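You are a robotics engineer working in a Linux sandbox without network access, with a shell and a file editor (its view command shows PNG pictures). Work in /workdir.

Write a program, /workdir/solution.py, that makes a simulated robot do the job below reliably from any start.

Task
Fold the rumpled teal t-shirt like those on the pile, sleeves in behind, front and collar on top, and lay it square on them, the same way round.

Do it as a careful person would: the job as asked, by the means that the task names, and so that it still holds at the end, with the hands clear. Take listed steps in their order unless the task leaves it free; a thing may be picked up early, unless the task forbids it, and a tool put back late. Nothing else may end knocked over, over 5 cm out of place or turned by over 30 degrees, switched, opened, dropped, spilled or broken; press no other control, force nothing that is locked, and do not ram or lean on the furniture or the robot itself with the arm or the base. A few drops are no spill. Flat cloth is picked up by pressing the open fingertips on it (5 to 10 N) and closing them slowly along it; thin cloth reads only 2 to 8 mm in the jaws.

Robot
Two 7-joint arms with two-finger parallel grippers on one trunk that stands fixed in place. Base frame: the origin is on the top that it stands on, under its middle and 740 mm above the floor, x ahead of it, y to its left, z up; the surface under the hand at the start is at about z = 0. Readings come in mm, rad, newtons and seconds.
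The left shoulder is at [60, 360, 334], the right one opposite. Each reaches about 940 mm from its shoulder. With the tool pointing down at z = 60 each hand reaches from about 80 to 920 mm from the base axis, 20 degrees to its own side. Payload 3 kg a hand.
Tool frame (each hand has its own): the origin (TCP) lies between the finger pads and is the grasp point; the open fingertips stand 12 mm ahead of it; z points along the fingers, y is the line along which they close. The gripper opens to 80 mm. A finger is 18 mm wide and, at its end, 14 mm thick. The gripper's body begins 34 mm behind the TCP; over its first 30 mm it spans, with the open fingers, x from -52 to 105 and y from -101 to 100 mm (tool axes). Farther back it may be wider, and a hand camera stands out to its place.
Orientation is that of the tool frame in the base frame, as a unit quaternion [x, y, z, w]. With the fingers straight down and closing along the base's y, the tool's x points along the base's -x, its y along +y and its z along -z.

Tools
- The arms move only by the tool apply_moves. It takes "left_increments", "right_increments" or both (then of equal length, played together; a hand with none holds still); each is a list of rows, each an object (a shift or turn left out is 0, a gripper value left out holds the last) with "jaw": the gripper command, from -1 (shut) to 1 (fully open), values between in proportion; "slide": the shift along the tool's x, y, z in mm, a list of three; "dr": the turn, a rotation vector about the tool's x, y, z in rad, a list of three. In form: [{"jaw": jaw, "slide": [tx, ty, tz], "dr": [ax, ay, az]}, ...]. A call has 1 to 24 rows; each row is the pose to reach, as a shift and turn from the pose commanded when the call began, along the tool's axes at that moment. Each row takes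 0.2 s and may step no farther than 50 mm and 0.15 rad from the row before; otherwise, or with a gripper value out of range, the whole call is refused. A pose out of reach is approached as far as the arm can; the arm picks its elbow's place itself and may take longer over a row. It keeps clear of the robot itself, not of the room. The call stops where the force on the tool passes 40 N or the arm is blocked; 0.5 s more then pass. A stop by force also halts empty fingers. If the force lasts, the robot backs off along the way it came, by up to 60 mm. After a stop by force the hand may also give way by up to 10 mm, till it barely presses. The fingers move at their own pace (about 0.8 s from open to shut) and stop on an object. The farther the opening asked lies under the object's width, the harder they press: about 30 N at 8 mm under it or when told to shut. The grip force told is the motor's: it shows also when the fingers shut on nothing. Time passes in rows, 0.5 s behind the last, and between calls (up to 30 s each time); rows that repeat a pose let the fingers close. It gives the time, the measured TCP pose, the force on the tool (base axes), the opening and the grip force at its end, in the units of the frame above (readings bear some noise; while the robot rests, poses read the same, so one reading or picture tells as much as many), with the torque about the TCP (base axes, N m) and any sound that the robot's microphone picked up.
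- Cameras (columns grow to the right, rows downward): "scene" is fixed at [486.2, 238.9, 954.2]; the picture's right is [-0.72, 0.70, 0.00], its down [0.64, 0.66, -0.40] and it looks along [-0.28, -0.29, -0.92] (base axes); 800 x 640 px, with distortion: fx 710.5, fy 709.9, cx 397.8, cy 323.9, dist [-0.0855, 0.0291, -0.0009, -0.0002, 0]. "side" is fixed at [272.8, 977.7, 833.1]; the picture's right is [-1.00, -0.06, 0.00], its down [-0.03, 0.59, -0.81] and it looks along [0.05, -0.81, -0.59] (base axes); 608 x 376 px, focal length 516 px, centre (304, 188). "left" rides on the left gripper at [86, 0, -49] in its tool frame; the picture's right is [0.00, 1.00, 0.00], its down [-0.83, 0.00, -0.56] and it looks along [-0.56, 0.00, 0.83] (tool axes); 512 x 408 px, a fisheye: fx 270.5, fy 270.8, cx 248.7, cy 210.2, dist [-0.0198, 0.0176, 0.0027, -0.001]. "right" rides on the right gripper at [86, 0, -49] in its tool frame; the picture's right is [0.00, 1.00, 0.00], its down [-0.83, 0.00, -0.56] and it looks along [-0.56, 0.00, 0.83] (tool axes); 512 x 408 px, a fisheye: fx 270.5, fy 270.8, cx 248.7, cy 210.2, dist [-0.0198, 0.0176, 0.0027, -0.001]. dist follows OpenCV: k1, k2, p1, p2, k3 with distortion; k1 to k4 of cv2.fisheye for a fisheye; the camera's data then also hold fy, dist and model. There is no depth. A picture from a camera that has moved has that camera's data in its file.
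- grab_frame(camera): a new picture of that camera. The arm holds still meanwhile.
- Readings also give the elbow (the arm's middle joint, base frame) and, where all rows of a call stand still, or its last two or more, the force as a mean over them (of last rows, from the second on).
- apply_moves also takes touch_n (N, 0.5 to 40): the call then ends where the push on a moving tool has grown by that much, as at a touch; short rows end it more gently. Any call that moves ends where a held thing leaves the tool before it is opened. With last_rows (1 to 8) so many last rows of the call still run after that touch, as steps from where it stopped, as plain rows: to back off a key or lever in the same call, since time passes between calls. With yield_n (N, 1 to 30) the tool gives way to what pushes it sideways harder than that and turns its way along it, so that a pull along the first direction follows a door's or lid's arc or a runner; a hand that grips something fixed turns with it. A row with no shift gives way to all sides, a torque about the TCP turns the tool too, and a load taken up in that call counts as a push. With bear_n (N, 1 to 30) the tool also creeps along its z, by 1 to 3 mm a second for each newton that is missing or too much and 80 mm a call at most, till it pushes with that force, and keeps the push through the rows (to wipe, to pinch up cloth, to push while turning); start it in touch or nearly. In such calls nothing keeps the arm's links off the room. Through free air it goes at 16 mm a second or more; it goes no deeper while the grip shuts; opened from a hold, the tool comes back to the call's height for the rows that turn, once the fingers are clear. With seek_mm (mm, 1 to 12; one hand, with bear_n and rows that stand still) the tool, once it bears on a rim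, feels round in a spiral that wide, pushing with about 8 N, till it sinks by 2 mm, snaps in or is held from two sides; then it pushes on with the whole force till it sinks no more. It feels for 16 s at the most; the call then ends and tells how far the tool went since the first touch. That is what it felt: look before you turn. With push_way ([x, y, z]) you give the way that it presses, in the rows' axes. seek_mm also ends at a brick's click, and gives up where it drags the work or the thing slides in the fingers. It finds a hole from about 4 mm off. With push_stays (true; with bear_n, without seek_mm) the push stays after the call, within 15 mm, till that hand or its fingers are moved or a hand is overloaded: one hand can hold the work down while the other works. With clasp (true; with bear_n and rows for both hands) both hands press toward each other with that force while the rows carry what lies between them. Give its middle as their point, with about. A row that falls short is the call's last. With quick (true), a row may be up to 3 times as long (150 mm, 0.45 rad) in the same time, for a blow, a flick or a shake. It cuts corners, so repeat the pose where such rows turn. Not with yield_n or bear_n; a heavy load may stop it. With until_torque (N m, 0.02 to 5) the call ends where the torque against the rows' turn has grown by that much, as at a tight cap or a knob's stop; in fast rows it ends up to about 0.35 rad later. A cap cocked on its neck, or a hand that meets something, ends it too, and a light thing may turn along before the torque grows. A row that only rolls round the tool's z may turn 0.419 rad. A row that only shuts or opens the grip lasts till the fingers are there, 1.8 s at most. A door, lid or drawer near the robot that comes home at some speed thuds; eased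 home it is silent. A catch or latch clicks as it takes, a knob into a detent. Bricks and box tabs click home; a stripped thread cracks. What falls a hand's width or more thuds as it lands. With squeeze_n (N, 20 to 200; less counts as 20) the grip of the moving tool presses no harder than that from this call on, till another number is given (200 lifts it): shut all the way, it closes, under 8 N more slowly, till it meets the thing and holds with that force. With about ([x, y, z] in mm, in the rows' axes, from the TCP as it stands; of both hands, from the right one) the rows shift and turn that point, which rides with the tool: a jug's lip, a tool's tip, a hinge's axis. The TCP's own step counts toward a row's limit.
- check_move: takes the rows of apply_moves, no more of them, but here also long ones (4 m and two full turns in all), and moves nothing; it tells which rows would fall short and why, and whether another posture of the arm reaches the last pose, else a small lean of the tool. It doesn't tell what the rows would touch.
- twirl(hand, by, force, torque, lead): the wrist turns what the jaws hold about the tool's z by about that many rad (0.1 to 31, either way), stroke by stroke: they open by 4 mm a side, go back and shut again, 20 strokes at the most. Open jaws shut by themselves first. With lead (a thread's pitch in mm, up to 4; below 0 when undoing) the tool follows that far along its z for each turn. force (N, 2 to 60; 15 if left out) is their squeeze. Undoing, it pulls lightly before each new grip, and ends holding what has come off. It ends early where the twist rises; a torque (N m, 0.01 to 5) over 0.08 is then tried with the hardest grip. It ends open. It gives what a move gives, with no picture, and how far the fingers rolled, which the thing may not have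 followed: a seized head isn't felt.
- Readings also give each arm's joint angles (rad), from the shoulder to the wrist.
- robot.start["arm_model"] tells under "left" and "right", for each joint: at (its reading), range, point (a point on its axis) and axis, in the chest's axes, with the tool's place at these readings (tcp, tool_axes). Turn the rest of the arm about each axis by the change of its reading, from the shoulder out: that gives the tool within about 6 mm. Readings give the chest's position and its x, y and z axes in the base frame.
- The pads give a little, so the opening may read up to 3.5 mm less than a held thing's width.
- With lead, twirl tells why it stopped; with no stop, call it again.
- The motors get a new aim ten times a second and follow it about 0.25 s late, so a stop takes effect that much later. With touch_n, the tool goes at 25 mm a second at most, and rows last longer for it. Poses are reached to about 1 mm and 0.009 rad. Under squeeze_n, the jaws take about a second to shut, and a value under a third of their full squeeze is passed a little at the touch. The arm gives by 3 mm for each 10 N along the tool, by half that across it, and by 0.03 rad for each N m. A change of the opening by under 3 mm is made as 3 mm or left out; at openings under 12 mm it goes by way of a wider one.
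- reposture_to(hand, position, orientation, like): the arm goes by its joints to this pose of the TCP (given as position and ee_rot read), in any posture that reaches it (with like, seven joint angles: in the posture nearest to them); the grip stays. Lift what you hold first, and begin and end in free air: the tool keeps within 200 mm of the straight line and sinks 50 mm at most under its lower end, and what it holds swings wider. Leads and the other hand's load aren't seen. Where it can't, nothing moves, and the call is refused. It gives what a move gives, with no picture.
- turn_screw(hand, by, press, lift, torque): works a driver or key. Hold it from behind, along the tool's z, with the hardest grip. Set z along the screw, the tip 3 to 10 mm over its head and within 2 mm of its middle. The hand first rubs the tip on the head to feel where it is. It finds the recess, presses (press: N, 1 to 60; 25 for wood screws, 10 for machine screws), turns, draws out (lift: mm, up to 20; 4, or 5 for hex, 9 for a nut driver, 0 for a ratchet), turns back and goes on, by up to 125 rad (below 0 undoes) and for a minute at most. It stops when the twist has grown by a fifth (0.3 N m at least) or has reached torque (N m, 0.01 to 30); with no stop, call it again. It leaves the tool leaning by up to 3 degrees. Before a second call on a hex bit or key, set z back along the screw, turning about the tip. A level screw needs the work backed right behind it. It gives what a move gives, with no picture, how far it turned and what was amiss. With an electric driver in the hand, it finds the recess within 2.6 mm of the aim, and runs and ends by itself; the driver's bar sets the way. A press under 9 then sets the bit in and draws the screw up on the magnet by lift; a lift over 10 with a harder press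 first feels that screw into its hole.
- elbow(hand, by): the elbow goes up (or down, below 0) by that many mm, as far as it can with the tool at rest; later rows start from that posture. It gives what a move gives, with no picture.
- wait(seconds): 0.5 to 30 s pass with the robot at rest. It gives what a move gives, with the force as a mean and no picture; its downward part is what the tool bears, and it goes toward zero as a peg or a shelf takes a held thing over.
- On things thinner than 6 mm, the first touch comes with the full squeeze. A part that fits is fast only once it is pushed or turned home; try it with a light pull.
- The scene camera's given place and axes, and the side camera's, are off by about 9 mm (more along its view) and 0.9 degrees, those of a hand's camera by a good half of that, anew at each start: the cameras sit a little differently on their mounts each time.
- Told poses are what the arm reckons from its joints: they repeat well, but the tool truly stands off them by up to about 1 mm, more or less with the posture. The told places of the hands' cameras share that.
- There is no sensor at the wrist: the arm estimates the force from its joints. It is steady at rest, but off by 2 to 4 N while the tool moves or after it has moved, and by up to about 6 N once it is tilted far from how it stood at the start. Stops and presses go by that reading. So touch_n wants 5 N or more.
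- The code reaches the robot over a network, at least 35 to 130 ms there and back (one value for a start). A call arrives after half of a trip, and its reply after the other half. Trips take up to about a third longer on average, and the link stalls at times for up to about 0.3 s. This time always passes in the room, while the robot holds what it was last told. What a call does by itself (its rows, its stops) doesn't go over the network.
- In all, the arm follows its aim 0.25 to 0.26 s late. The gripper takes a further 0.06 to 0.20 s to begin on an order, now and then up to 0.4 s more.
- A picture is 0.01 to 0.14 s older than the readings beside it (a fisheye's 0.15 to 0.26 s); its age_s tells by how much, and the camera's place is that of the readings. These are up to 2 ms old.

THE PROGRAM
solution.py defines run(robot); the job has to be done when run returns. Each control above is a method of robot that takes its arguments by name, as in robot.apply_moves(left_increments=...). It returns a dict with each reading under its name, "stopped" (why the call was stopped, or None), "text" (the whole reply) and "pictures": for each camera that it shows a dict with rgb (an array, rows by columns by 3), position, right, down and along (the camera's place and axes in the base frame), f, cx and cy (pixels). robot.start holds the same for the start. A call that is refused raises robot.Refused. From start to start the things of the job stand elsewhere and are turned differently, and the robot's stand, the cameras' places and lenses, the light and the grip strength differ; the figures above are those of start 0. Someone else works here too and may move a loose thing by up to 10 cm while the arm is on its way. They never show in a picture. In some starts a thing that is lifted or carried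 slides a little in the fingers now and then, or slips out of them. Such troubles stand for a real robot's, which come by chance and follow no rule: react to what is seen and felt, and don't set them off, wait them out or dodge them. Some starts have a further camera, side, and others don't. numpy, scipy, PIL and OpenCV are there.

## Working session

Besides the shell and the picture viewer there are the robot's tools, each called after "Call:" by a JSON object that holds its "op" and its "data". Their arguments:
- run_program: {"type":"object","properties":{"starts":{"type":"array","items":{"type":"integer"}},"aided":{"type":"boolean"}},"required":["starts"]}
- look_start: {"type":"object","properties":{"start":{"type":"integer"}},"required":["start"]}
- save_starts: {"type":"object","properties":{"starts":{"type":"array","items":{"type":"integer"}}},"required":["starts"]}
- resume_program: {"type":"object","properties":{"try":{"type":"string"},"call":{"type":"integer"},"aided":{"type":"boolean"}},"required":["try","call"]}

Start 0 reads:
t: 0.0
left_position: [517.0, 108.3, 318.3]
left_ee_rot: [0.0, 1.0, 0.0, 0.0]
left_ft_force: [0.0, 0.0, 0.0]
left_wrist_torque: [0.0, 0.0, 0.0]
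left_opening: 80.0
left_gripper_force: 0.0
left_joint angles: [0.358, -0.063, 0.143, 2.18, 0.01, 1.023, 0.496]
left_elbow: [114.1, 326.8, 654.2]
right_position: [429.5, -333.8, 272.9]
right_ee_rot: [0.0, 1.0, 0.0, 0.0]
right_ft_force: [0.0, 0.0, 0.0]
right_wrist_torque: [0.0, 0.0, 0.0]
right_opening: 80.0
right_gripper_force: 0.1
right_joint angles: [0.0, -0.473, 0.072, 2.71, 0.04, 0.902, 0.038]
right_elbow: [-10.9, -354.0, 653.0]
chest position: [-0.1, 0.1, 334.1]
chest axes: [[1.0, 0.0, 0.0], [0.0, 1.0, 0.0], [0.0, 0.0, 1.0]]
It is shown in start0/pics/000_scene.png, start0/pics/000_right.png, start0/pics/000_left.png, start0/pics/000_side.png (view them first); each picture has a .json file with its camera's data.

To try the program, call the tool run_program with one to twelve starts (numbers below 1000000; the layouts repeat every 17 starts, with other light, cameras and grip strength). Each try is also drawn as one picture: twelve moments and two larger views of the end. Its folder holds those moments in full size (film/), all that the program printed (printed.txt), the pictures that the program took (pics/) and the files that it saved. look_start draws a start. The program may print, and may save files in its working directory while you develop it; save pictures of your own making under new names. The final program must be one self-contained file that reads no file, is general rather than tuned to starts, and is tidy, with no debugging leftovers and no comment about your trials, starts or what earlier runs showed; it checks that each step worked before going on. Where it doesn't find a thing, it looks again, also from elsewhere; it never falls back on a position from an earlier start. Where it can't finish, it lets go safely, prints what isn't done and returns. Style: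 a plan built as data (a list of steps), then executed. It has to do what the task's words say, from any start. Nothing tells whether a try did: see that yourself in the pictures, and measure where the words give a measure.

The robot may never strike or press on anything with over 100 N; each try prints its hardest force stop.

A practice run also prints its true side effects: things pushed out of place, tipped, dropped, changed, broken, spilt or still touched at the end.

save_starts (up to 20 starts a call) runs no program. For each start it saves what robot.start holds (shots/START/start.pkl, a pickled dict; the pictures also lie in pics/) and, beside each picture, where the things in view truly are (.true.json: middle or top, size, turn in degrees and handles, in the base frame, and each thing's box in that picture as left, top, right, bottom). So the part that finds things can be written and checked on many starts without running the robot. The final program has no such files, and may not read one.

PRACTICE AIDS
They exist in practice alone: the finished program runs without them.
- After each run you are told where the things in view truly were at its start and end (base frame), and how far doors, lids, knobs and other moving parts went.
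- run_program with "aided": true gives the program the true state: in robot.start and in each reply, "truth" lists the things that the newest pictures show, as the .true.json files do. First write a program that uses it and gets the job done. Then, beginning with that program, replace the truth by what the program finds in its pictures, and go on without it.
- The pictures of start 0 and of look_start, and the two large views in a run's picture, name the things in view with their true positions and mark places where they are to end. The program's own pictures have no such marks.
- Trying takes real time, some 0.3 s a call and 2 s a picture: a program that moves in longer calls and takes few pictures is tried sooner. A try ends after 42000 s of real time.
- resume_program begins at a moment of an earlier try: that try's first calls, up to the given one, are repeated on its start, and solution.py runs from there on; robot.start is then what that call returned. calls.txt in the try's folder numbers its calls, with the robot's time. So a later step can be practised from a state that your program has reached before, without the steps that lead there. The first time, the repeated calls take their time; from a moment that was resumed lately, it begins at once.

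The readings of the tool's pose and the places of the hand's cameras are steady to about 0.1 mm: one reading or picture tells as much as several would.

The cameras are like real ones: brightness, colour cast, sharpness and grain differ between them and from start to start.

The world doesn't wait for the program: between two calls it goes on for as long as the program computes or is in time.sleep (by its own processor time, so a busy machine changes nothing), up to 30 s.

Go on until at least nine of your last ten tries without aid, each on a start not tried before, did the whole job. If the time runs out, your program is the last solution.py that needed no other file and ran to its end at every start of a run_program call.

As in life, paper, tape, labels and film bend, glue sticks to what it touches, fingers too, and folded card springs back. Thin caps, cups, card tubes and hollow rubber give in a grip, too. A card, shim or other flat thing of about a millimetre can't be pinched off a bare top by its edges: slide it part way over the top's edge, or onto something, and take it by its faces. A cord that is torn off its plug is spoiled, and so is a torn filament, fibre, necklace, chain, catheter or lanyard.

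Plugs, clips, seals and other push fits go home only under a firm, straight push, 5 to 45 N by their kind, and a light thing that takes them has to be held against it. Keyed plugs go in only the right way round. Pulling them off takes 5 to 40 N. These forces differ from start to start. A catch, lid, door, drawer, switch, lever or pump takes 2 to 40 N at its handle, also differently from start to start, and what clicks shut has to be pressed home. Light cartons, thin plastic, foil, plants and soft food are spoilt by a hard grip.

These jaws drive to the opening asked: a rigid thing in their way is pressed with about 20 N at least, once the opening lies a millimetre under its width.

```bash
cd /workdir; ls -laR . | head -50; cat start0/pics/*.json; nproc; free -g; python3 -c "import cv2, scipy, numpy; print(cv2.__version__, scipy.__version__, numpy.__version__)"; pip list 2>/dev/null
```

```text
.:
total 16
drwxr-xr-x  4 agent agent 4096 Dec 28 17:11 .
drwxr-xr-x 22 root  root  4096 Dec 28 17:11 ..
drwxr-xr-x  2 agent agent 4096 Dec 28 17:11 pics
drwxr-xr-x  3 agent agent 4096 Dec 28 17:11 start0

./pics:
total 8
drwxr-xr-x 2 agent agent 4096 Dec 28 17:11 .
drwxr-xr-x 4 agent agent 4096 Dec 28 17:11 ..

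./start0:
total 12
drwxr-xr-x 3 agent agent 4096 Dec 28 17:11 .
drwxr-xr-x 4 agent agent 4096 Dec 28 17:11 ..
drwxr-xr-x 2 agent agent 4096 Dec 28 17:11 pics

./start0/pics:
total 1596
drwxr-xr-x 2 agent agent   4096 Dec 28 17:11 .
drwxr-xr-x 3 agent agent   4096 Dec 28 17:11 ..
-rw-r--r-- 1 agent agent    269 Jan  1  1970 000_left.json
-rw-r--r-- 1 agent agent 266038 Jan  1  1970 000_left.png
-rw-r--r-- 1 agent agent    267 Jan  1  1970 000_right.json
-rw-r--r-- 1 agent agent 253453 Jan  1  1970 000_right.png
-rw-r--r-- 1 agent agent    270 Jan  1  1970 000_scene.json
-rw-r--r-- 1 agent agent 769495 Jan  1  1970 000_scene.png
-rw-r--r-- 1 agent agent    196 Jan  1  1970 000_side.json
-rw-r--r-- 1 agent agent 317852 Jan  1  1970 000_side.png
{"position": [431.4, 108.6, 366.5], "right": [0.0005, 1.0, -0.0001], "down": [0.8266, -0.0004, 0.5628], "along": [0.5628, -0.0003, -0.8266], "f": 270.5, "cx": 248.7, "cy": 210.2, "fy": 270.8, "dist": [-0.0198, 0.0176, 0.0027, -0.001], "model": "fisheye", "age_s": 0.25}{"position": [343.4, -335.0, 320.3], "right": [0.0003, 1.0, 0.0001], "down": [0.8264, -0.0002, 0.5631], "along": [0.5631, -0.0, -0.8264], "f": 270.5, "cx": 248.7, "cy": 210.2, "fy": 270.8, "dist": [-0.0198, 0.0176, 0.0027, -0.001], "model": "fisheye", "age_s": 0.187}{"position": [486.2, 238.9, 954.2], "right": [-0.7151, 0.699, 0.0], "down": [0.6407, 0.6554, -0.4], "along": [-0.2796, -0.286, -0.9165], "f": 710.5, "cx": 397.8, "cy": 323.9, "fy": 709.9, "dist": [-0.0855, 0.0291, -0.0009, -0.0002, 0], "model": "radial", "age_s": 0.093}{"position": [272.8, 977.7, 833.1], "right": [-0.9983, -0.0586, 0.0], "down": [-0.0347, 0.5902, -0.8065], "along": [0.0473, -0.8051, -0.5912], "f": 516.5, "cx": 304.0, "cy": 188.0, "age_s": 0.052}2
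               total        used        free      shared  buff/cache   available
Mem:               3           0           3           0           0           3
Swap:              0           0           0
4.12.0 1.16.1 2.3.5
```

View /workdir/start0/pics/000_scene.png

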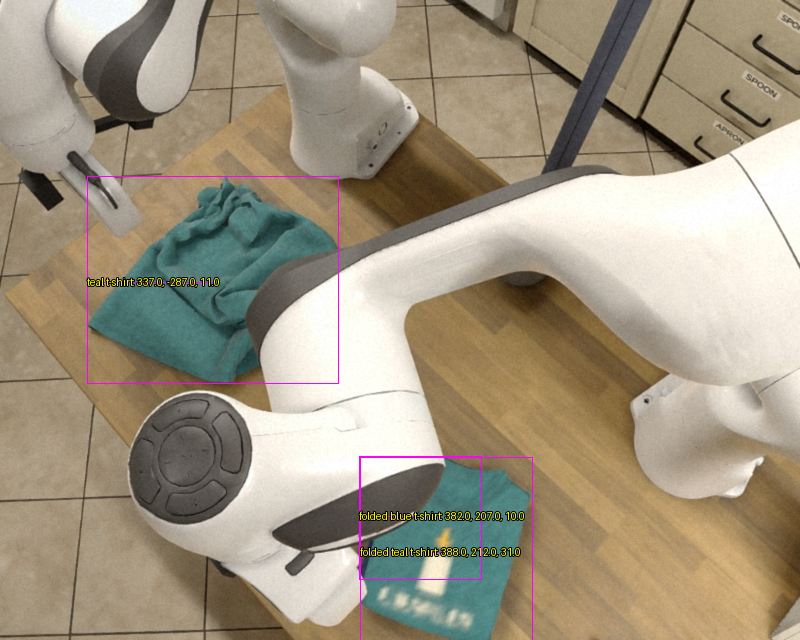

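View /workdir/start0/pics/000_right.png

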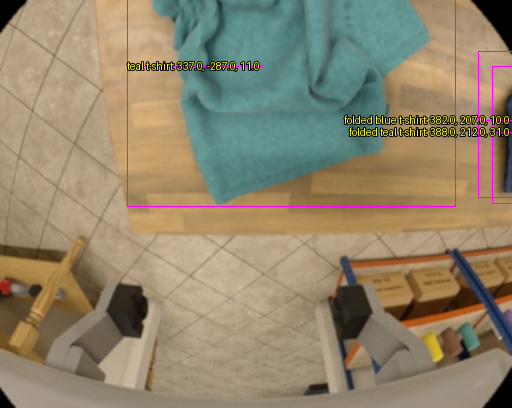

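View /workdir/start0/pics/000_left.png

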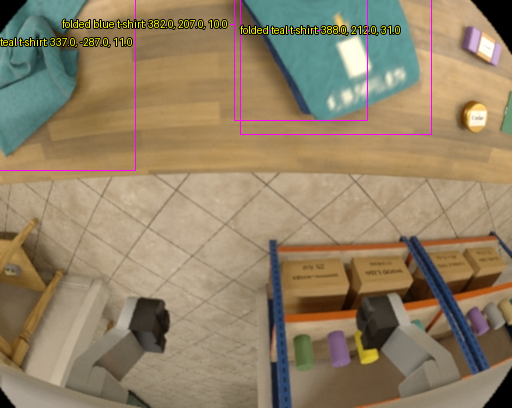

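View /workdir/start0/pics/000_side.png

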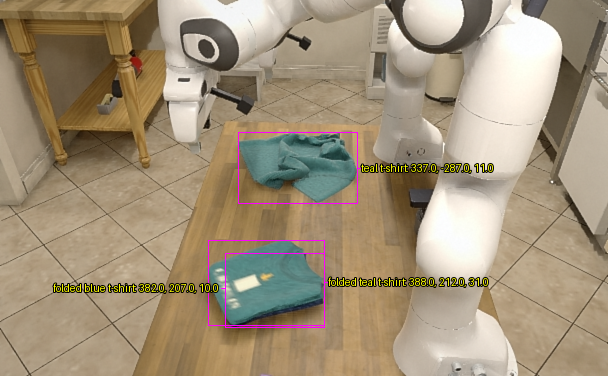

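Call:
{"op": "save_starts", "data": {"starts": [0,1,2,3,4,5,6,7,8,9,10,11,12,13,14,15,16]}}

```text
shots/0: start.pkl, pics/000_scene.true.json, pics/000_right.true.json, pics/000_left.true.json, pics/000_side.true.json
shots/1: start.pkl, pics/000_scene.true.json, pics/000_right.true.json, pics/000_left.true.json, pics/000_side.true.json
shots/2: start.pkl, pics/000_scene.true.json, pics/000_right.true.json, pics/000_left.true.json, pics/000_side.true.json
shots/3: start.pkl, pics/000_scene.true.json, pics/000_right.true.json, pics/000_left.true.json, pics/000_side.true.json
shots/4: start.pkl, pics/000_scene.true.json, pics/000_right.true.json, pics/000_left.true.json, pics/000_side.true.json
shots/5: start.pkl, pics/000_scene.true.json, pics/000_right.true.json, pics/000_left.true.json, pics/000_side.true.json
shots/6: start.pkl, pics/000_scene.true.json, pics/000_right.true.json, pics/000_left.true.json, pics/000_side.true.json
shots/7: start.pkl, pics/000_scene.true.json, pics/000_right.true.json, pics/000_left.true.json, pics/000_side.true.json
shots/8: start.pkl, pics/000_scene.true.json, pics/000_right.true.json, pics/000_left.true.json, pics/000_side.true.json
shots/9: start.pkl, pics/000_scene.true.json, pics/000_right.true.json, pics/000_left.true.json, pics/000_side.true.json
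shots/10: start.pkl, pics/000_scene.true.json, pics/000_right.true.json, pics/000_left.true.json, pics/000_side.true.json
shots/11: start.pkl, pics/000_scene.true.json, pics/000_right.true.json, pics/000_left.true.json, pics/000_side.true.json
shots/12: start.pkl, pics/000_scene.true.json, pics/000_right.true.json, pics/000_left.true.json, pics/000_side.true.json
shots/13: start.pkl, pics/000_scene.true.json, pics/000_right.true.json, pics/000_left.true.json, pics/000_side.true.json
shots/14: start.pkl, pics/000_scene.true.json, pics/000_right.true.json, pics/000_left.true.json, pics/000_side.true.json
shots/15: start.pkl, pics/000_scene.true.json, pics/000_right.true.json, pics/000_left.true.json, pics/000_side.true.json
shots/16: start.pkl, pics/000_scene.true.json, pics/000_right.true.json, pics/000_left.true.json, pics/000_side.true.json
```

```bash
cd /workdir; ls shots/0 shots/0/pics; cat shots/0/pics/000_scene.true.json; python3 -c "
import pickle
s=pickle.load(open('shots/0/start.pkl','rb'))
for k,v in s.items():
    if k=='pictures':
        for c,p in v.items():
            print(c,{a:(b if a!='rgb' else b.shape) for a,b in p.items()})
    else: print(k,':',v)
"
for i in $(seq 0 16); do echo == $i; cat shots/$i/pics/000_scene.true.json; echo; done
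```

```text
shots/0:
pics
start.pkl

shots/0/pics:
000_left.json
000_left.png
000_left.true.json
000_right.json
000_right.png
000_right.true.json
000_scene.json
000_scene.png
000_scene.true.json
000_side.json
000_side.png
000_side.true.json
{"time_s": 0.0, "things": [{"name": "teal t-shirt", "centre": [337.0, -287.0, 11.0], "corners": [[544.0, -374.0, 11.0], [448.0, -151.0, 19.0], [198.0, -192.0, 4.0], [232.0, -422.0, 24.0]], "top_z": 45.0, "own_corners": [[394.0, -145.0, 2.0], [542.0, -366.0, 2.0], [263.0, -436.0, 3.0], [280.0, -98.0, 1.0]], "lies_open": 0.55, "neck": [219.0, -310.0, 3.0], "box": [87, 176, 338, 383]}, {"name": "folded teal t-shirt", "centre": [388.0, 212.0, 31.0], "size": [189.0, 229.0, 21.0], "yaw": 118.0, "tilt": 0, "foot_top_z": [21.0, 42.0], "box": [360, 457, 532, 645]}, {"name": "folded blue t-shirt", "centre": [382.0, 207.0, 10.0], "size": [189.0, 229.0, 21.0], "yaw": 115.0, "tilt": 0, "foot_top_z": [-2.0, 22.0], "box": [359, 456, 481, 579]}]}stopped : None
text : t: 0.0
left_position: [517.0, 108.3, 318.3]
left_ee_rot: [0.0, 1.0, 0.0, 0.0]
left_ft_force: [0.0, 0.0, 0.0]
left_wrist_torque: [0.0, 0.0, 0.0]
left_opening: 80.0
left_gripper_force: 0.0
left_joint angles: [0.358, -0.063, 0.143, 2.18, 0.01, 1.023, 0.496]
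left_elbow: [114.1, 326.8, 654.2]
right_position: [429.5, -333.8, 272.9]
right_ee_rot: [0.0, 1.0, 0.0, 0.0]
right_ft_force: [0.0, 0.0, 0.0]
right_wrist_torque: [0.0, 0.0, 0.0]
right_opening: 80.0
right_gripper_force: 0.1
right_joint angles: [0.0, -0.473, 0.072, 2.71, 0.04, 0.902, 0.038]
right_elbow: [-10.9, -354.0, 653.0]
chest position: [-0.1, 0.1, 334.1]
chest axes: [[1.0, 0.0, 0.0], [0.0, 1.0, 0.0], [0.0, 0.0, 1.0]]
t : 0.0
left_position : [517.0, 108.3, 318.3]
left_ee_rot : [0.0, 1.0, 0.0, 0.0]
left_ft_force : [0.0, 0.0, 0.0]
left_wrist_torque : [0.0, 0.0, 0.0]
left_opening : 80.0
left_gripper_force : 0.0
left_joint angles : [0.358, -0.063, 0.143, 2.18, 0.01, 1.023, 0.496]
left_elbow : [114.1, 326.8, 654.2]
right_position : [429.5, -333.8, 272.9]
right_ee_rot : [0.0, 1.0, 0.0, 0.0]
right_ft_force : [0.0, 0.0, 0.0]
right_wrist_torque : [0.0, 0.0, 0.0]
right_opening : 80.0
right_gripper_force : 0.1
right_joint angles : [0.0, -0.473, 0.072, 2.71, 0.04, 0.902, 0.038]
right_elbow : [-10.9, -354.0, 653.0]
chest position : [-0.1, 0.1, 334.1]
chest axes : [[1.0, 0.0, 0.0], [0.0, 1.0, 0.0], [0.0, 0.0, 1.0]]
scene {'position': array([486.2, 238.9, 954.2]), 'right': array([-0.7151,  0.699 ,  0.    ]), 'down': array([ 0.6407,  0.6554, -0.4   ]), 'along': array([-0.2796, -0.286 , -0.9165]), 'f': 710.5, 'cx': 397.8, 'cy': 323.9, 'fy': 709.9, 'dist': array([-0.0855,  0.0291, -0.0009, -0.0002,  0.    ]), 'model': 'radial', 'age_s': 0.093, 'rgb': (640, 800, 3)}
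right {'position': array([ 343.4, -335. ,  320.3]), 'right': array([3.e-04, 1.e+00, 1.e-04]), 'down': array([ 8.264e-01, -2.000e-04,  5.631e-01]), 'along': array([ 0.5631, -0.    , -0.8264]), 'f': 270.5, 'cx': 248.7, 'cy': 210.2, 'fy': 270.8, 'dist': array([-0.0198,  0.0176,  0.0027, -0.001 ]), 'model': 'fisheye', 'age_s': 0.187, 'rgb': (408, 512, 3)}
left {'position': array([431.4, 108.6, 366.5]), 'right': array([ 5.e-04,  1.e+00, -1.e-04]), 'down': array([ 8.266e-01, -4.000e-04,  5.628e-01]), 'along': array([ 5.628e-01, -3.000e-04, -8.266e-01]), 'f': 270.5, 'cx': 248.7, 'cy': 210.2, 'fy': 270.8, 'dist': array([-0.0198,  0.0176,  0.0027, -0.001 ]), 'model': 'fisheye', 'age_s': 0.25, 'rgb': (408, 512, 3)}
side {'position': array([272.8, 977.7, 833.1]), 'right': array([-0.9983, -0.0586,  0.    ]), 'down': array([-0.0347,  0.5902, -0.8065]), 'along': array([ 0.0473, -0.8051, -0.5912]), 'f': 516.5, 'cx': 304.0, 'cy': 188.0, 'age_s': 0.052, 'rgb': (376, 608, 3)}
arm_model : {'left': {'at': [0.35867, -0.06213, 0.14224, 2.17922, 0.011, 1.02329, 0.49498], 'range': [[-2.86234, 2.86234], [-1.72788, 1.72788], [-2.86234, 2.86234], [0.10472, 3.03687], [-2.86234, 2.86234], [-0.57596, 3.12414], [-3.64774, 2.07694]], 'point': [[60.0, 360.0, 0.0], [60.0, 360.0, 0.0], [41.6, 366.9, 315.4], [113.8, 327.3, 320.5], [439.8, 150.3, 191.3], [439.8, 150.3, 191.3], [517.2, 108.4, 84.3]], 'axis': [[0.0, 0.0, -1.0], [0.351, 0.9364, 0.0], [0.0582, -0.0218, -0.9981], [0.48, 0.8772, 0.0088], [-0.7515, 0.406, 0.52], [0.475, 0.88, -0.0006], [-0.0003, 0.0009, 1.0]], 'slides': [False, False, False, False, False, False, False], 'tcp': [517.2, 108.3, -15.7], 'tool_axes': [[-1.0, 0.0, -0.0003], [0.0, 1.0, -0.0009], [0.0003, -0.0009, -1.0]]}, 'right': {'at': [0.0007, -0.47351, 0.07121, 2.71102, 0.04067, 0.90268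, 0.03875], 'range': [[-2.86234, 2.86234], [-1.72788, 1.72788], [-2.86234, 2.86234], [0.10472, 3.03687], [-2.86234, 2.86234], [-0.57596, 3.12414], [-3.64774, 2.07694]], 'point': [[60.0, -360.0, 0.0], [60.0, -360.0, 0.0], [-84.1, -360.1, 281.3], [-10.9, -354.2, 318.8], [341.4, -337.2, 145.9], [341.4, -337.2, 145.9], [429.4, -333.8, 38.9]], 'axis': [[0.0, 0.0, 1.0], [-0.0006, 1.0, 0.0], [-0.456, -0.0003, 0.89], [-0.064, 0.9974, -0.0325], [0.7848, 0.0302, -0.619], [-0.0388, 0.9992, -0.0005], [0.0008, -0.0005, -1.0]], 'slides': [False, False, False, False, False, False, False], 'tcp': [429.5, -333.9, -61.1], 'tool_axes': [[-1.0, -0.0001, -0.0008], [-0.0001, 1.0, -0.0005], [0.0008, -0.0005, -1.0]]}}
== 0
{"time_s": 0.0, "things": [{"name": "teal t-shirt", "centre": [337.0, -287.0, 11.0], "corners": [[544.0, -374.0, 11.0], [448.0, -151.0, 19.0], [198.0, -192.0, 4.0], [232.0, -422.0, 24.0]], "top_z": 45.0, "own_corners": [[394.0, -145.0, 2.0], [542.0, -366.0, 2.0], [263.0, -436.0, 3.0], [280.0, -98.0, 1.0]], "lies_open": 0.55, "neck": [219.0, -310.0, 3.0], "box": [87, 176, 338, 383]}, {"name": "folded teal t-shirt", "centre": [388.0, 212.0, 31.0], "size": [189.0, 229.0, 21.0], "yaw": 118.0, "tilt": 0, "foot_top_z": [21.0, 42.0], "box": [360, 457, 532, 645]}, {"name": "folded blue t-shirt", "centre": [382.0, 207.0, 10.0], "size": [189.0, 229.0, 21.0], "yaw": 115.0, "tilt": 0, "foot_top_z": [-2.0, 22.0], "box": [359, 456, 481, 579]}]}
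== 1
{"time_s": 0.0, "things": [{"name": "teal t-shirt", "centre": [334.0, -299.0, 11.0], "corners": [[547.0, -369.0, 11.0], [434.0, -155.0, 19.0], [192.0, -205.0, 1.0], [241.0, -443.0, 24.0]], "top_z": 45.0, "own_corners": [[379.0, -153.0, 2.0], [544.0, -361.0, 2.0], [273.0, -454.0, 3.0], [262.0, -115.0, 1.0]], "lies_open": 0.55, "neck": [218.0, -332.0, 3.0], "box": [439, 356, 676, 587]}, {"name": "folded teal t-shirt", "centre": [433.0, 261.0, 31.0], "size": [189.0, 229.0, 21.0], "yaw": 106.0, "tilt": 0, "foot_top_z": [21.0, 42.0], "box": [252, 143, 393, 275]}, {"name": "folded blue t-shirt", "centre": [423.0, 249.0, 10.0], "size": [189.0, 229.0, 21.0], "yaw": 103.0, "tilt": 0, "foot_top_z": [-2.0, 22.0], "box": [256, 182, 397, 284]}]}
== 2
{"time_s": 0.0, "things": [{"name": "teal t-shirt", "centre": [315.0, -378.0, 11.0], "corners": [[503.0, -502.0, 11.0], [450.0, -265.0, 19.0], [204.0, -249.0, 1.0], [188.0, -491.0, 24.0]], "top_z": 45.0, "own_corners": [[398.0, -249.0, 2.0], [502.0, -494.0, 2.0], [216.0, -511.0, 3.0], [295.0, -182.0, 1.0]], "lies_open": 0.55, "neck": [195.0, -378.0, 3.0], "box": [460, 74, 690, 323]}, {"name": "folded teal t-shirt", "centre": [338.0, 114.0, 31.0], "size": [189.0, 229.0, 21.0], "yaw": 76.0, "tilt": 0, "foot_top_z": [21.0, 42.0], "box": [192, 252, 337, 420]}, {"name": "folded blue t-shirt", "centre": [328.0, 115.0, 10.0], "size": [189.0, 229.0, 21.0], "yaw": 73.0, "tilt": 0, "foot_top_z": [-2.0, 22.0], "box": [214, 261, 341, 423]}]}
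== 3
{"time_s": 0.0, "things": [{"name": "teal t-shirt", "centre": [341.0, -99.0, 11.0], "corners": [[499.0, -22.0, 19.0], [265.0, 53.0, 1.0], [190.0, -178.0, 24.0], [493.0, -265.0, 10.0]], "top_z": 45.0, "own_corners": [[453.0, 7.0, 2.0], [494.0, -257.0, 2.0], [212.0, -203.0, 3.0], [370.0, 97.0, 1.0]], "lies_open": 0.55, "neck": [224.0, -70.0, 3.0], "box": [213, 325, 460, 580]}, {"name": "folded teal t-shirt", "centre": [322.0, 339.0, 31.0], "size": [189.0, 229.0, 21.0], "yaw": 95.0, "tilt": 0, "foot_top_z": [21.0, 42.0], "box": [528, 233, 682, 406]}, {"name": "folded blue t-shirt", "centre": [310.0, 331.0, 10.0], "size": [189.0, 229.0, 21.0], "yaw": 93.0, "tilt": 0, "foot_top_z": [-2.0, 22.0], "box": [521, 237, 601, 405]}]}
== 4
{"time_s": 0.0, "things": [{"name": "teal t-shirt", "centre": [336.0, -301.0, 11.0], "corners": [[518.0, -433.0, 11.0], [475.0, -194.0, 19.0], [230.0, -168.0, 1.0], [204.0, -410.0, 24.0]], "top_z": 45.0, "own_corners": [[423.0, -176.0, 2.0], [517.0, -425.0, 2.0], [231.0, -430.0, 3.0], [324.0, -104.0, 1.0]], "lies_open": 0.55, "neck": [215.0, -297.0, 3.0], "box": [398, 393, 618, 639]}, {"name": "folded teal t-shirt", "centre": [449.0, 172.0, 31.0], "size": [189.0, 229.0, 21.0], "yaw": 90.0, "tilt": 0, "foot_top_z": [21.0, 42.0], "box": [320, 126, 487, 276]}, {"name": "folded blue t-shirt", "centre": [439.0, 169.0, 10.0], "size": [189.0, 229.0, 21.0], "yaw": 88.0, "tilt": 0, "foot_top_z": [-2.0, 22.0], "box": [320, 192, 484, 284]}]}
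== 5
{"time_s": 0.0, "things": [{"name": "teal t-shirt", "centre": [357.0, -290.0, 11.0], "corners": [[582.0, -305.0, 11.0], [420.0, -125.0, 19.0], [197.0, -232.0, 1.0], [302.0, -451.0, 24.0]], "top_z": 45.0, "own_corners": [[366.0, -136.0, 2.0], [577.0, -299.0, 2.0], [336.0, -454.0, 3.0], [244.0, -128.0, 1.0]], "lies_open": 0.55, "neck": [253.0, -349.0, 3.0], "box": [453, 251, 669, 485]}, {"name": "folded teal t-shirt", "centre": [402.0, 224.0, 31.0], "size": [189.0, 229.0, 21.0], "yaw": 113.0, "tilt": 0, "foot_top_z": [21.0, 42.0], "box": [166, 270, 305, 418]}, {"name": "folded blue t-shirt", "centre": [395.0, 217.0, 10.0], "size": [189.0, 229.0, 21.0], "yaw": 111.0, "tilt": 0, "foot_top_z": [-2.0, 22.0], "box": [200, 278, 310, 423]}]}
== 6
{"time_s": 0.0, "things": [{"name": "teal t-shirt", "centre": [316.0, -267.0, 11.0], "corners": [[529.0, -339.0, 11.0], [418.0, -124.0, 19.0], [176.0, -171.0, 1.0], [222.0, -409.0, 24.0]], "top_z": 45.0, "own_corners": [[363.0, -121.0, 2.0], [526.0, -332.0, 2.0], [254.0, -421.0, 3.0], [247.0, -82.0, 1.0]], "lies_open": 0.55, "neck": [200.0, -298.0, 3.0], "box": [364, 335, 626, 567]}, {"name": "folded teal t-shirt", "centre": [337.0, 130.0, 31.0], "size": [189.0, 229.0, 21.0], "yaw": 106.0, "tilt": 0, "foot_top_z": [21.0, 42.0], "box": [358, 107, 528, 266]}, {"name": "folded blue t-shirt", "centre": [327.0, 118.0, 10.0], "size": [189.0, 229.0, 21.0], "yaw": 103.0, "tilt": 0, "foot_top_z": [-2.0, 22.0], "box": [357, 165, 524, 273]}]}
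== 7
{"time_s": 0.0, "things": [{"name": "teal t-shirt", "centre": [296.0, -102.0, 11.0], "corners": [[510.0, -170.0, 11.0], [395.0, 43.0, 19.0], [154.0, -9.0, 1.0], [205.0, -247.0, 24.0]], "top_z": 45.0, "own_corners": [[340.0, 45.0, 2.0], [508.0, -163.0, 2.0], [237.0, -258.0, 3.0], [223.0, 81.0, 1.0]], "lies_open": 0.55, "neck": [181.0, -136.0, 3.0], "box": [282, 231, 448, 363]}, {"name": "folded teal t-shirt", "centre": [280.0, 350.0, 31.0], "size": [189.0, 229.0, 21.0], "yaw": 95.0, "tilt": 0, "foot_top_z": [21.0, 42.0], "box": [336, 461, 455, 556]}, {"name": "folded blue t-shirt", "centre": [268.0, 342.0, 10.0], "size": [189.0, 229.0, 21.0], "yaw": 93.0, "tilt": 0, "foot_top_z": [-2.0, 22.0], "box": [342, 458, 368, 467]}, {"name": "candle tin", "centre": [430.0, 580.0, 10.0], "size": [54.0, 54.0, 20.0], "yaw": 100.0, "tilt": 0, "foot_top_z": [0.0, 20.0], "box": [306, 617, 336, 651]}, {"name": "wax bar", "centre": [310.0, 570.0, 9.0], "size": [76.0, 40.0, 18.0], "yaw": 82.0, "tilt": 0, "foot_top_z": [0.0, 18.0], "box": [373, 601, 398, 648]}]}
== 8
{"time_s": 0.0, "things": [{"name": "teal t-shirt", "centre": [337.0, -299.0, 11.0], "corners": [[555.0, -351.0, 11.0], [425.0, -147.0, 19.0], [188.0, -216.0, 1.0], [256.0, -449.0, 24.0]], "top_z": 45.0, "own_corners": [[370.0, -149.0, 2.0], [552.0, -344.0, 2.0], [288.0, -458.0, 3.0], [251.0, -121.0, 1.0]], "lies_open": 0.55, "neck": [224.0, -341.0, 3.0], "box": [386, 404, 639, 616]}, {"name": "folded teal t-shirt", "centre": [342.0, 222.0, 31.0], "size": [189.0, 229.0, 21.0], "yaw": 61.0, "tilt": 0, "foot_top_z": [21.0, 42.0], "box": [315, 119, 476, 249]}, {"name": "folded blue t-shirt", "centre": [333.0, 218.0, 10.0], "size": [189.0, 229.0, 21.0], "yaw": 58.0, "tilt": 0, "foot_top_z": [-2.0, 22.0], "box": [312, 146, 451,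 258]}]}
== 9
{"time_s": 0.0, "things": [{"name": "teal t-shirt", "centre": [300.0, -157.0, 11.0], "corners": [[478.0, -294.0, 11.0], [443.0, -55.0, 19.0], [190.0, -29.0, 4.0], [165.0, -261.0, 24.0]], "top_z": 45.0, "own_corners": [[392.0, -34.0, 2.0], [478.0, -286.0, 2.0], [191.0, -283.0, 3.0], [295.0, 40.0, 1.0]], "lies_open": 0.55, "neck": [180.0, -149.0, 3.0], "box": [365, 354, 654, 622]}, {"name": "folded teal t-shirt", "centre": [303.0, 164.0, 31.0], "size": [189.0, 229.0, 21.0], "yaw": 58.0, "tilt": 0, "foot_top_z": [21.0, 42.0], "box": [324, 198, 498, 342]}, {"name": "folded blue t-shirt", "centre": [294.0, 162.0, 10.0], "size": [189.0, 229.0, 21.0], "yaw": 55.0, "tilt": 0, "foot_top_z": [-2.0, 22.0], "box": [320, 226, 467, 351]}]}
== 10
{"time_s": 0.0, "things": [{"name": "teal t-shirt", "centre": [316.0, -314.0, 11.0], "corners": [[523.0, -402.0, 10.0], [429.0, -179.0, 19.0], [178.0, -217.0, 4.0], [211.0, -448.0, 24.0]], "top_z": 45.0, "own_corners": [[374.0, -172.0, 2.0], [521.0, -394.0, 2.0], [242.0, -462.0, 3.0], [261.0, -124.0, 1.0]], "lies_open": 0.55, "neck": [198.0, -336.0, 3.0], "box": [234, 427, 455, 632]}, {"name": "folded teal t-shirt", "centre": [305.0, 182.0, 31.0], "size": [189.0, 229.0, 21.0], "yaw": 63.0, "tilt": 0, "foot_top_z": [21.0, 42.0], "box": [427, 212, 579, 358]}]}
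== 11
{"time_s": 0.0, "things": [{"name": "teal t-shirt", "centre": [294.0, -145.0, 11.0], "corners": [[483.0, -267.0, 11.0], [427.0, -31.0, 19.0], [181.0, -18.0, 1.0], [168.0, -261.0, 24.0]], "top_z": 45.0, "own_corners": [[375.0, -15.0, 2.0], [482.0, -259.0, 2.0], [196.0, -280.0, 3.0], [271.0, 51.0, 1.0]], "lies_open": 0.55, "neck": [173.0, -147.0, 3.0], "box": [368, 261, 630, 503]}, {"name": "folded teal t-shirt", "centre": [402.0, 186.0, 31.0], "size": [189.0, 229.0, 21.0], "yaw": 84.0, "tilt": 0, "foot_top_z": [21.0, 42.0], "box": [258, 114, 429, 275]}, {"name": "folded blue t-shirt", "centre": [392.0, 188.0, 10.0], "size": [189.0, 229.0, 21.0], "yaw": 82.0, "tilt": 0, "foot_top_z": [-2.0, 22.0], "box": [260, 184, 430, 284]}]}
== 12
{"time_s": 0.0, "things": [{"name": "teal t-shirt", "centre": [309.0, -135.0, 11.0], "corners": [[456.0, -39.0, 19.0], [213.0, 5.0, 1.0], [169.0, -234.0, 24.0], [481.0, -280.0, 11.0]], "top_z": 45.0, "own_corners": [[406.0, -16.0, 2.0], [481.0, -272.0, 2.0], [194.0, -256.0, 3.0], [311.0, 62.0, 1.0]], "lies_open": 0.54, "neck": [189.0, -122.0, 3.0], "box": [381, 324, 602, 519]}, {"name": "folded teal t-shirt", "centre": [307.0, 198.0, 31.0], "size": [189.0, 229.0, 21.0], "yaw": 67.0, "tilt": 0, "foot_top_z": [21.0, 42.0], "box": [330, 213, 453, 307]}, {"name": "folded blue t-shirt", "centre": [298.0, 194.0, 10.0], "size": [189.0, 229.0, 21.0], "yaw": 65.0, "tilt": 0, "foot_top_z": [-2.0, 22.0], "box": [328, 242, 447, 312]}]}
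== 13
{"time_s": 0.0, "things": [{"name": "teal t-shirt", "centre": [341.0, -336.0, 11.0], "corners": [[540.0, -439.0, 11.0], [463.0, -209.0, 19.0], [217.0, -219.0, 1.0], [226.0, -462.0, 24.0]], "top_z": 45.0, "own_corners": [[409.0, -198.0, 2.0], [539.0, -431.0, 2.0], [256.0, -478.0, 3.0], [300.0, -142.0, 1.0]], "lies_open": 0.55, "neck": [221.0, -349.0, 3.0], "box": [441, 106, 663, 342]}, {"name": "folded teal t-shirt", "centre": [297.0, 157.0, 31.0], "size": [189.0, 229.0, 21.0], "yaw": 116.0, "tilt": 0, "foot_top_z": [21.0, 42.0], "box": [158, 183, 321, 354]}, {"name": "folded blue t-shirt", "centre": [290.0, 152.0, 10.0], "size": [189.0, 229.0, 21.0], "yaw": 113.0, "tilt": 0, "foot_top_z": [-2.0, 22.0], "box": [218, 188, 326, 355]}]}
== 14
{"time_s": 0.0, "things": [{"name": "teal t-shirt", "centre": [297.0, -153.0, 11.0], "corners": [[505.0, -235.0, 11.0], [406.0, -15.0, 19.0], [161.0, -49.0, 1.0], [195.0, -290.0, 24.0]], "top_z": 45.0, "own_corners": [[351.0, -9.0, 2.0], [503.0, -228.0, 2.0], [226.0, -303.0, 3.0], [237.0, 36.0, 1.0]], "lies_open": 0.55, "neck": [179.0, -178.0, 3.0], "box": [410, 316, 656, 544]}, {"name": "folded teal t-shirt", "centre": [272.0, 221.0, 31.0], "size": [189.0, 229.0, 21.0], "yaw": 116.0, "tilt": 0, "foot_top_z": [21.0, 42.0], "box": [261, 223, 398, 362]}]}
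== 15
{"time_s": 0.0, "things": [{"name": "teal t-shirt", "centre": [386.0, -312.0, 11.0], "corners": [[594.0, -397.0, 10.0], [497.0, -176.0, 19.0], [252.0, -207.0, 1.0], [283.0, -448.0, 24.0]], "top_z": 45.0, "own_corners": [[442.0, -169.0, 2.0], [592.0, -390.0, 2.0], [314.0, -462.0, 3.0], [328.0, -123.0, 1.0]], "lies_open": 0.55, "neck": [268.0, -336.0, 3.0], "box": [457, 378, 738, 654]}, {"name": "folded teal t-shirt", "centre": [388.0, 137.0, 31.0], "size": [189.0, 229.0, 21.0], "yaw": 81.0, "tilt": 0, "foot_top_z": [21.0, 42.0], "box": [296, 169, 479, 326]}, {"name": "folded blue t-shirt", "centre": [378.0, 140.0, 10.0], "size": [189.0, 229.0, 21.0], "yaw": 79.0, "tilt": 0, "foot_top_z": [-2.0, 22.0], "box": [296, 230, 474, 336]}]}
== 16
{"time_s": 0.0, "things": [{"name": "teal t-shirt", "centre": [370.0, -323.0, 11.0], "corners": [[585.0, -388.0, 11.0], [467.0, -176.0, 19.0], [222.0, -242.0, 4.0], [280.0, -468.0, 24.0]], "top_z": 45.0, "own_corners": [[412.0, -175.0, 2.0], [582.0, -380.0, 2.0], [313.0, -479.0, 3.0], [294.0, -140.0, 1.0]], "lies_open": 0.55, "neck": [255.0, -358.0, 3.0], "box": [129, 286, 311, 493]}, {"name": "folded teal t-shirt", "centre": [416.0, 243.0, 31.0], "size": [189.0, 229.0, 21.0], "yaw": 116.0, "tilt": 0, "foot_top_z": [21.0, 42.0], "box": [457, 341, 597, 448]}, {"name": "folded blue t-shirt", "centre": [409.0, 238.0, 10.0], "size": [189.0, 229.0, 21.0], "yaw": 113.0, "tilt": 0, "foot_top_z": [-2.0, 22.0], "box": [452, 361, 471, 386]}, {"name": "candle tin", "centre": [480.0, 480.0, 10.0], "size": [54.0, 54.0, 20.0], "yaw": 100.0, "tilt": 0, "foot_top_z": [0.0, 20.0], "box": [644, 434, 679, 468]}]}
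```

```bash
cd /workdir; mkdir -p tmp; cat > mont.py <<'E'
import cv2, numpy as np, sys
def mont(ims, cols, w=None, labels=None):
    out=[]
    for i,im in enumerate(ims):
        if w: im=cv2.resize(im,(w,int(round(im.shape[0]*w/im.shape[1]))),interpolation=cv2.INTER_AREA)
        else: im=im.copy()
        if im.ndim==2: im=cv2.cvtColor(im,cv2.COLOR_GRAY2BGR)
        if labels is not None:
            cv2.putText(im,str(labels[i]),(5,18),0,0.55,(0,0,0),3);cv2.putText(im,str(labels[i]),(5,18),0,0.55,(0,255,255),1)
        out.append(im)
    H=max(i.shape[0] for i in out);W=max(i.shape[1] for i in out)
    rows=(len(out)+cols-1)//cols
    M=np.zeros((rows*H,cols*W,3),np.uint8)
    for i,im in enumerate(out):
        M[(i//cols)*H:(i//cols)*H+im.shape[0],(i%cols)*W:(i%cols)*W+im.shape[1]]=im
    return M
E
python3 -c "
from mont import *
for cam,w in (('scene',400),('side',400)):
    ims=[cv2.imread(f'shots/{i}/pics/000_{cam}.png') for i in range(17)]
    cv2.imwrite(f'tmp/m_{cam}.png',mont(ims,4,w,list(range(17))))
"
```

```text
(no output)
```

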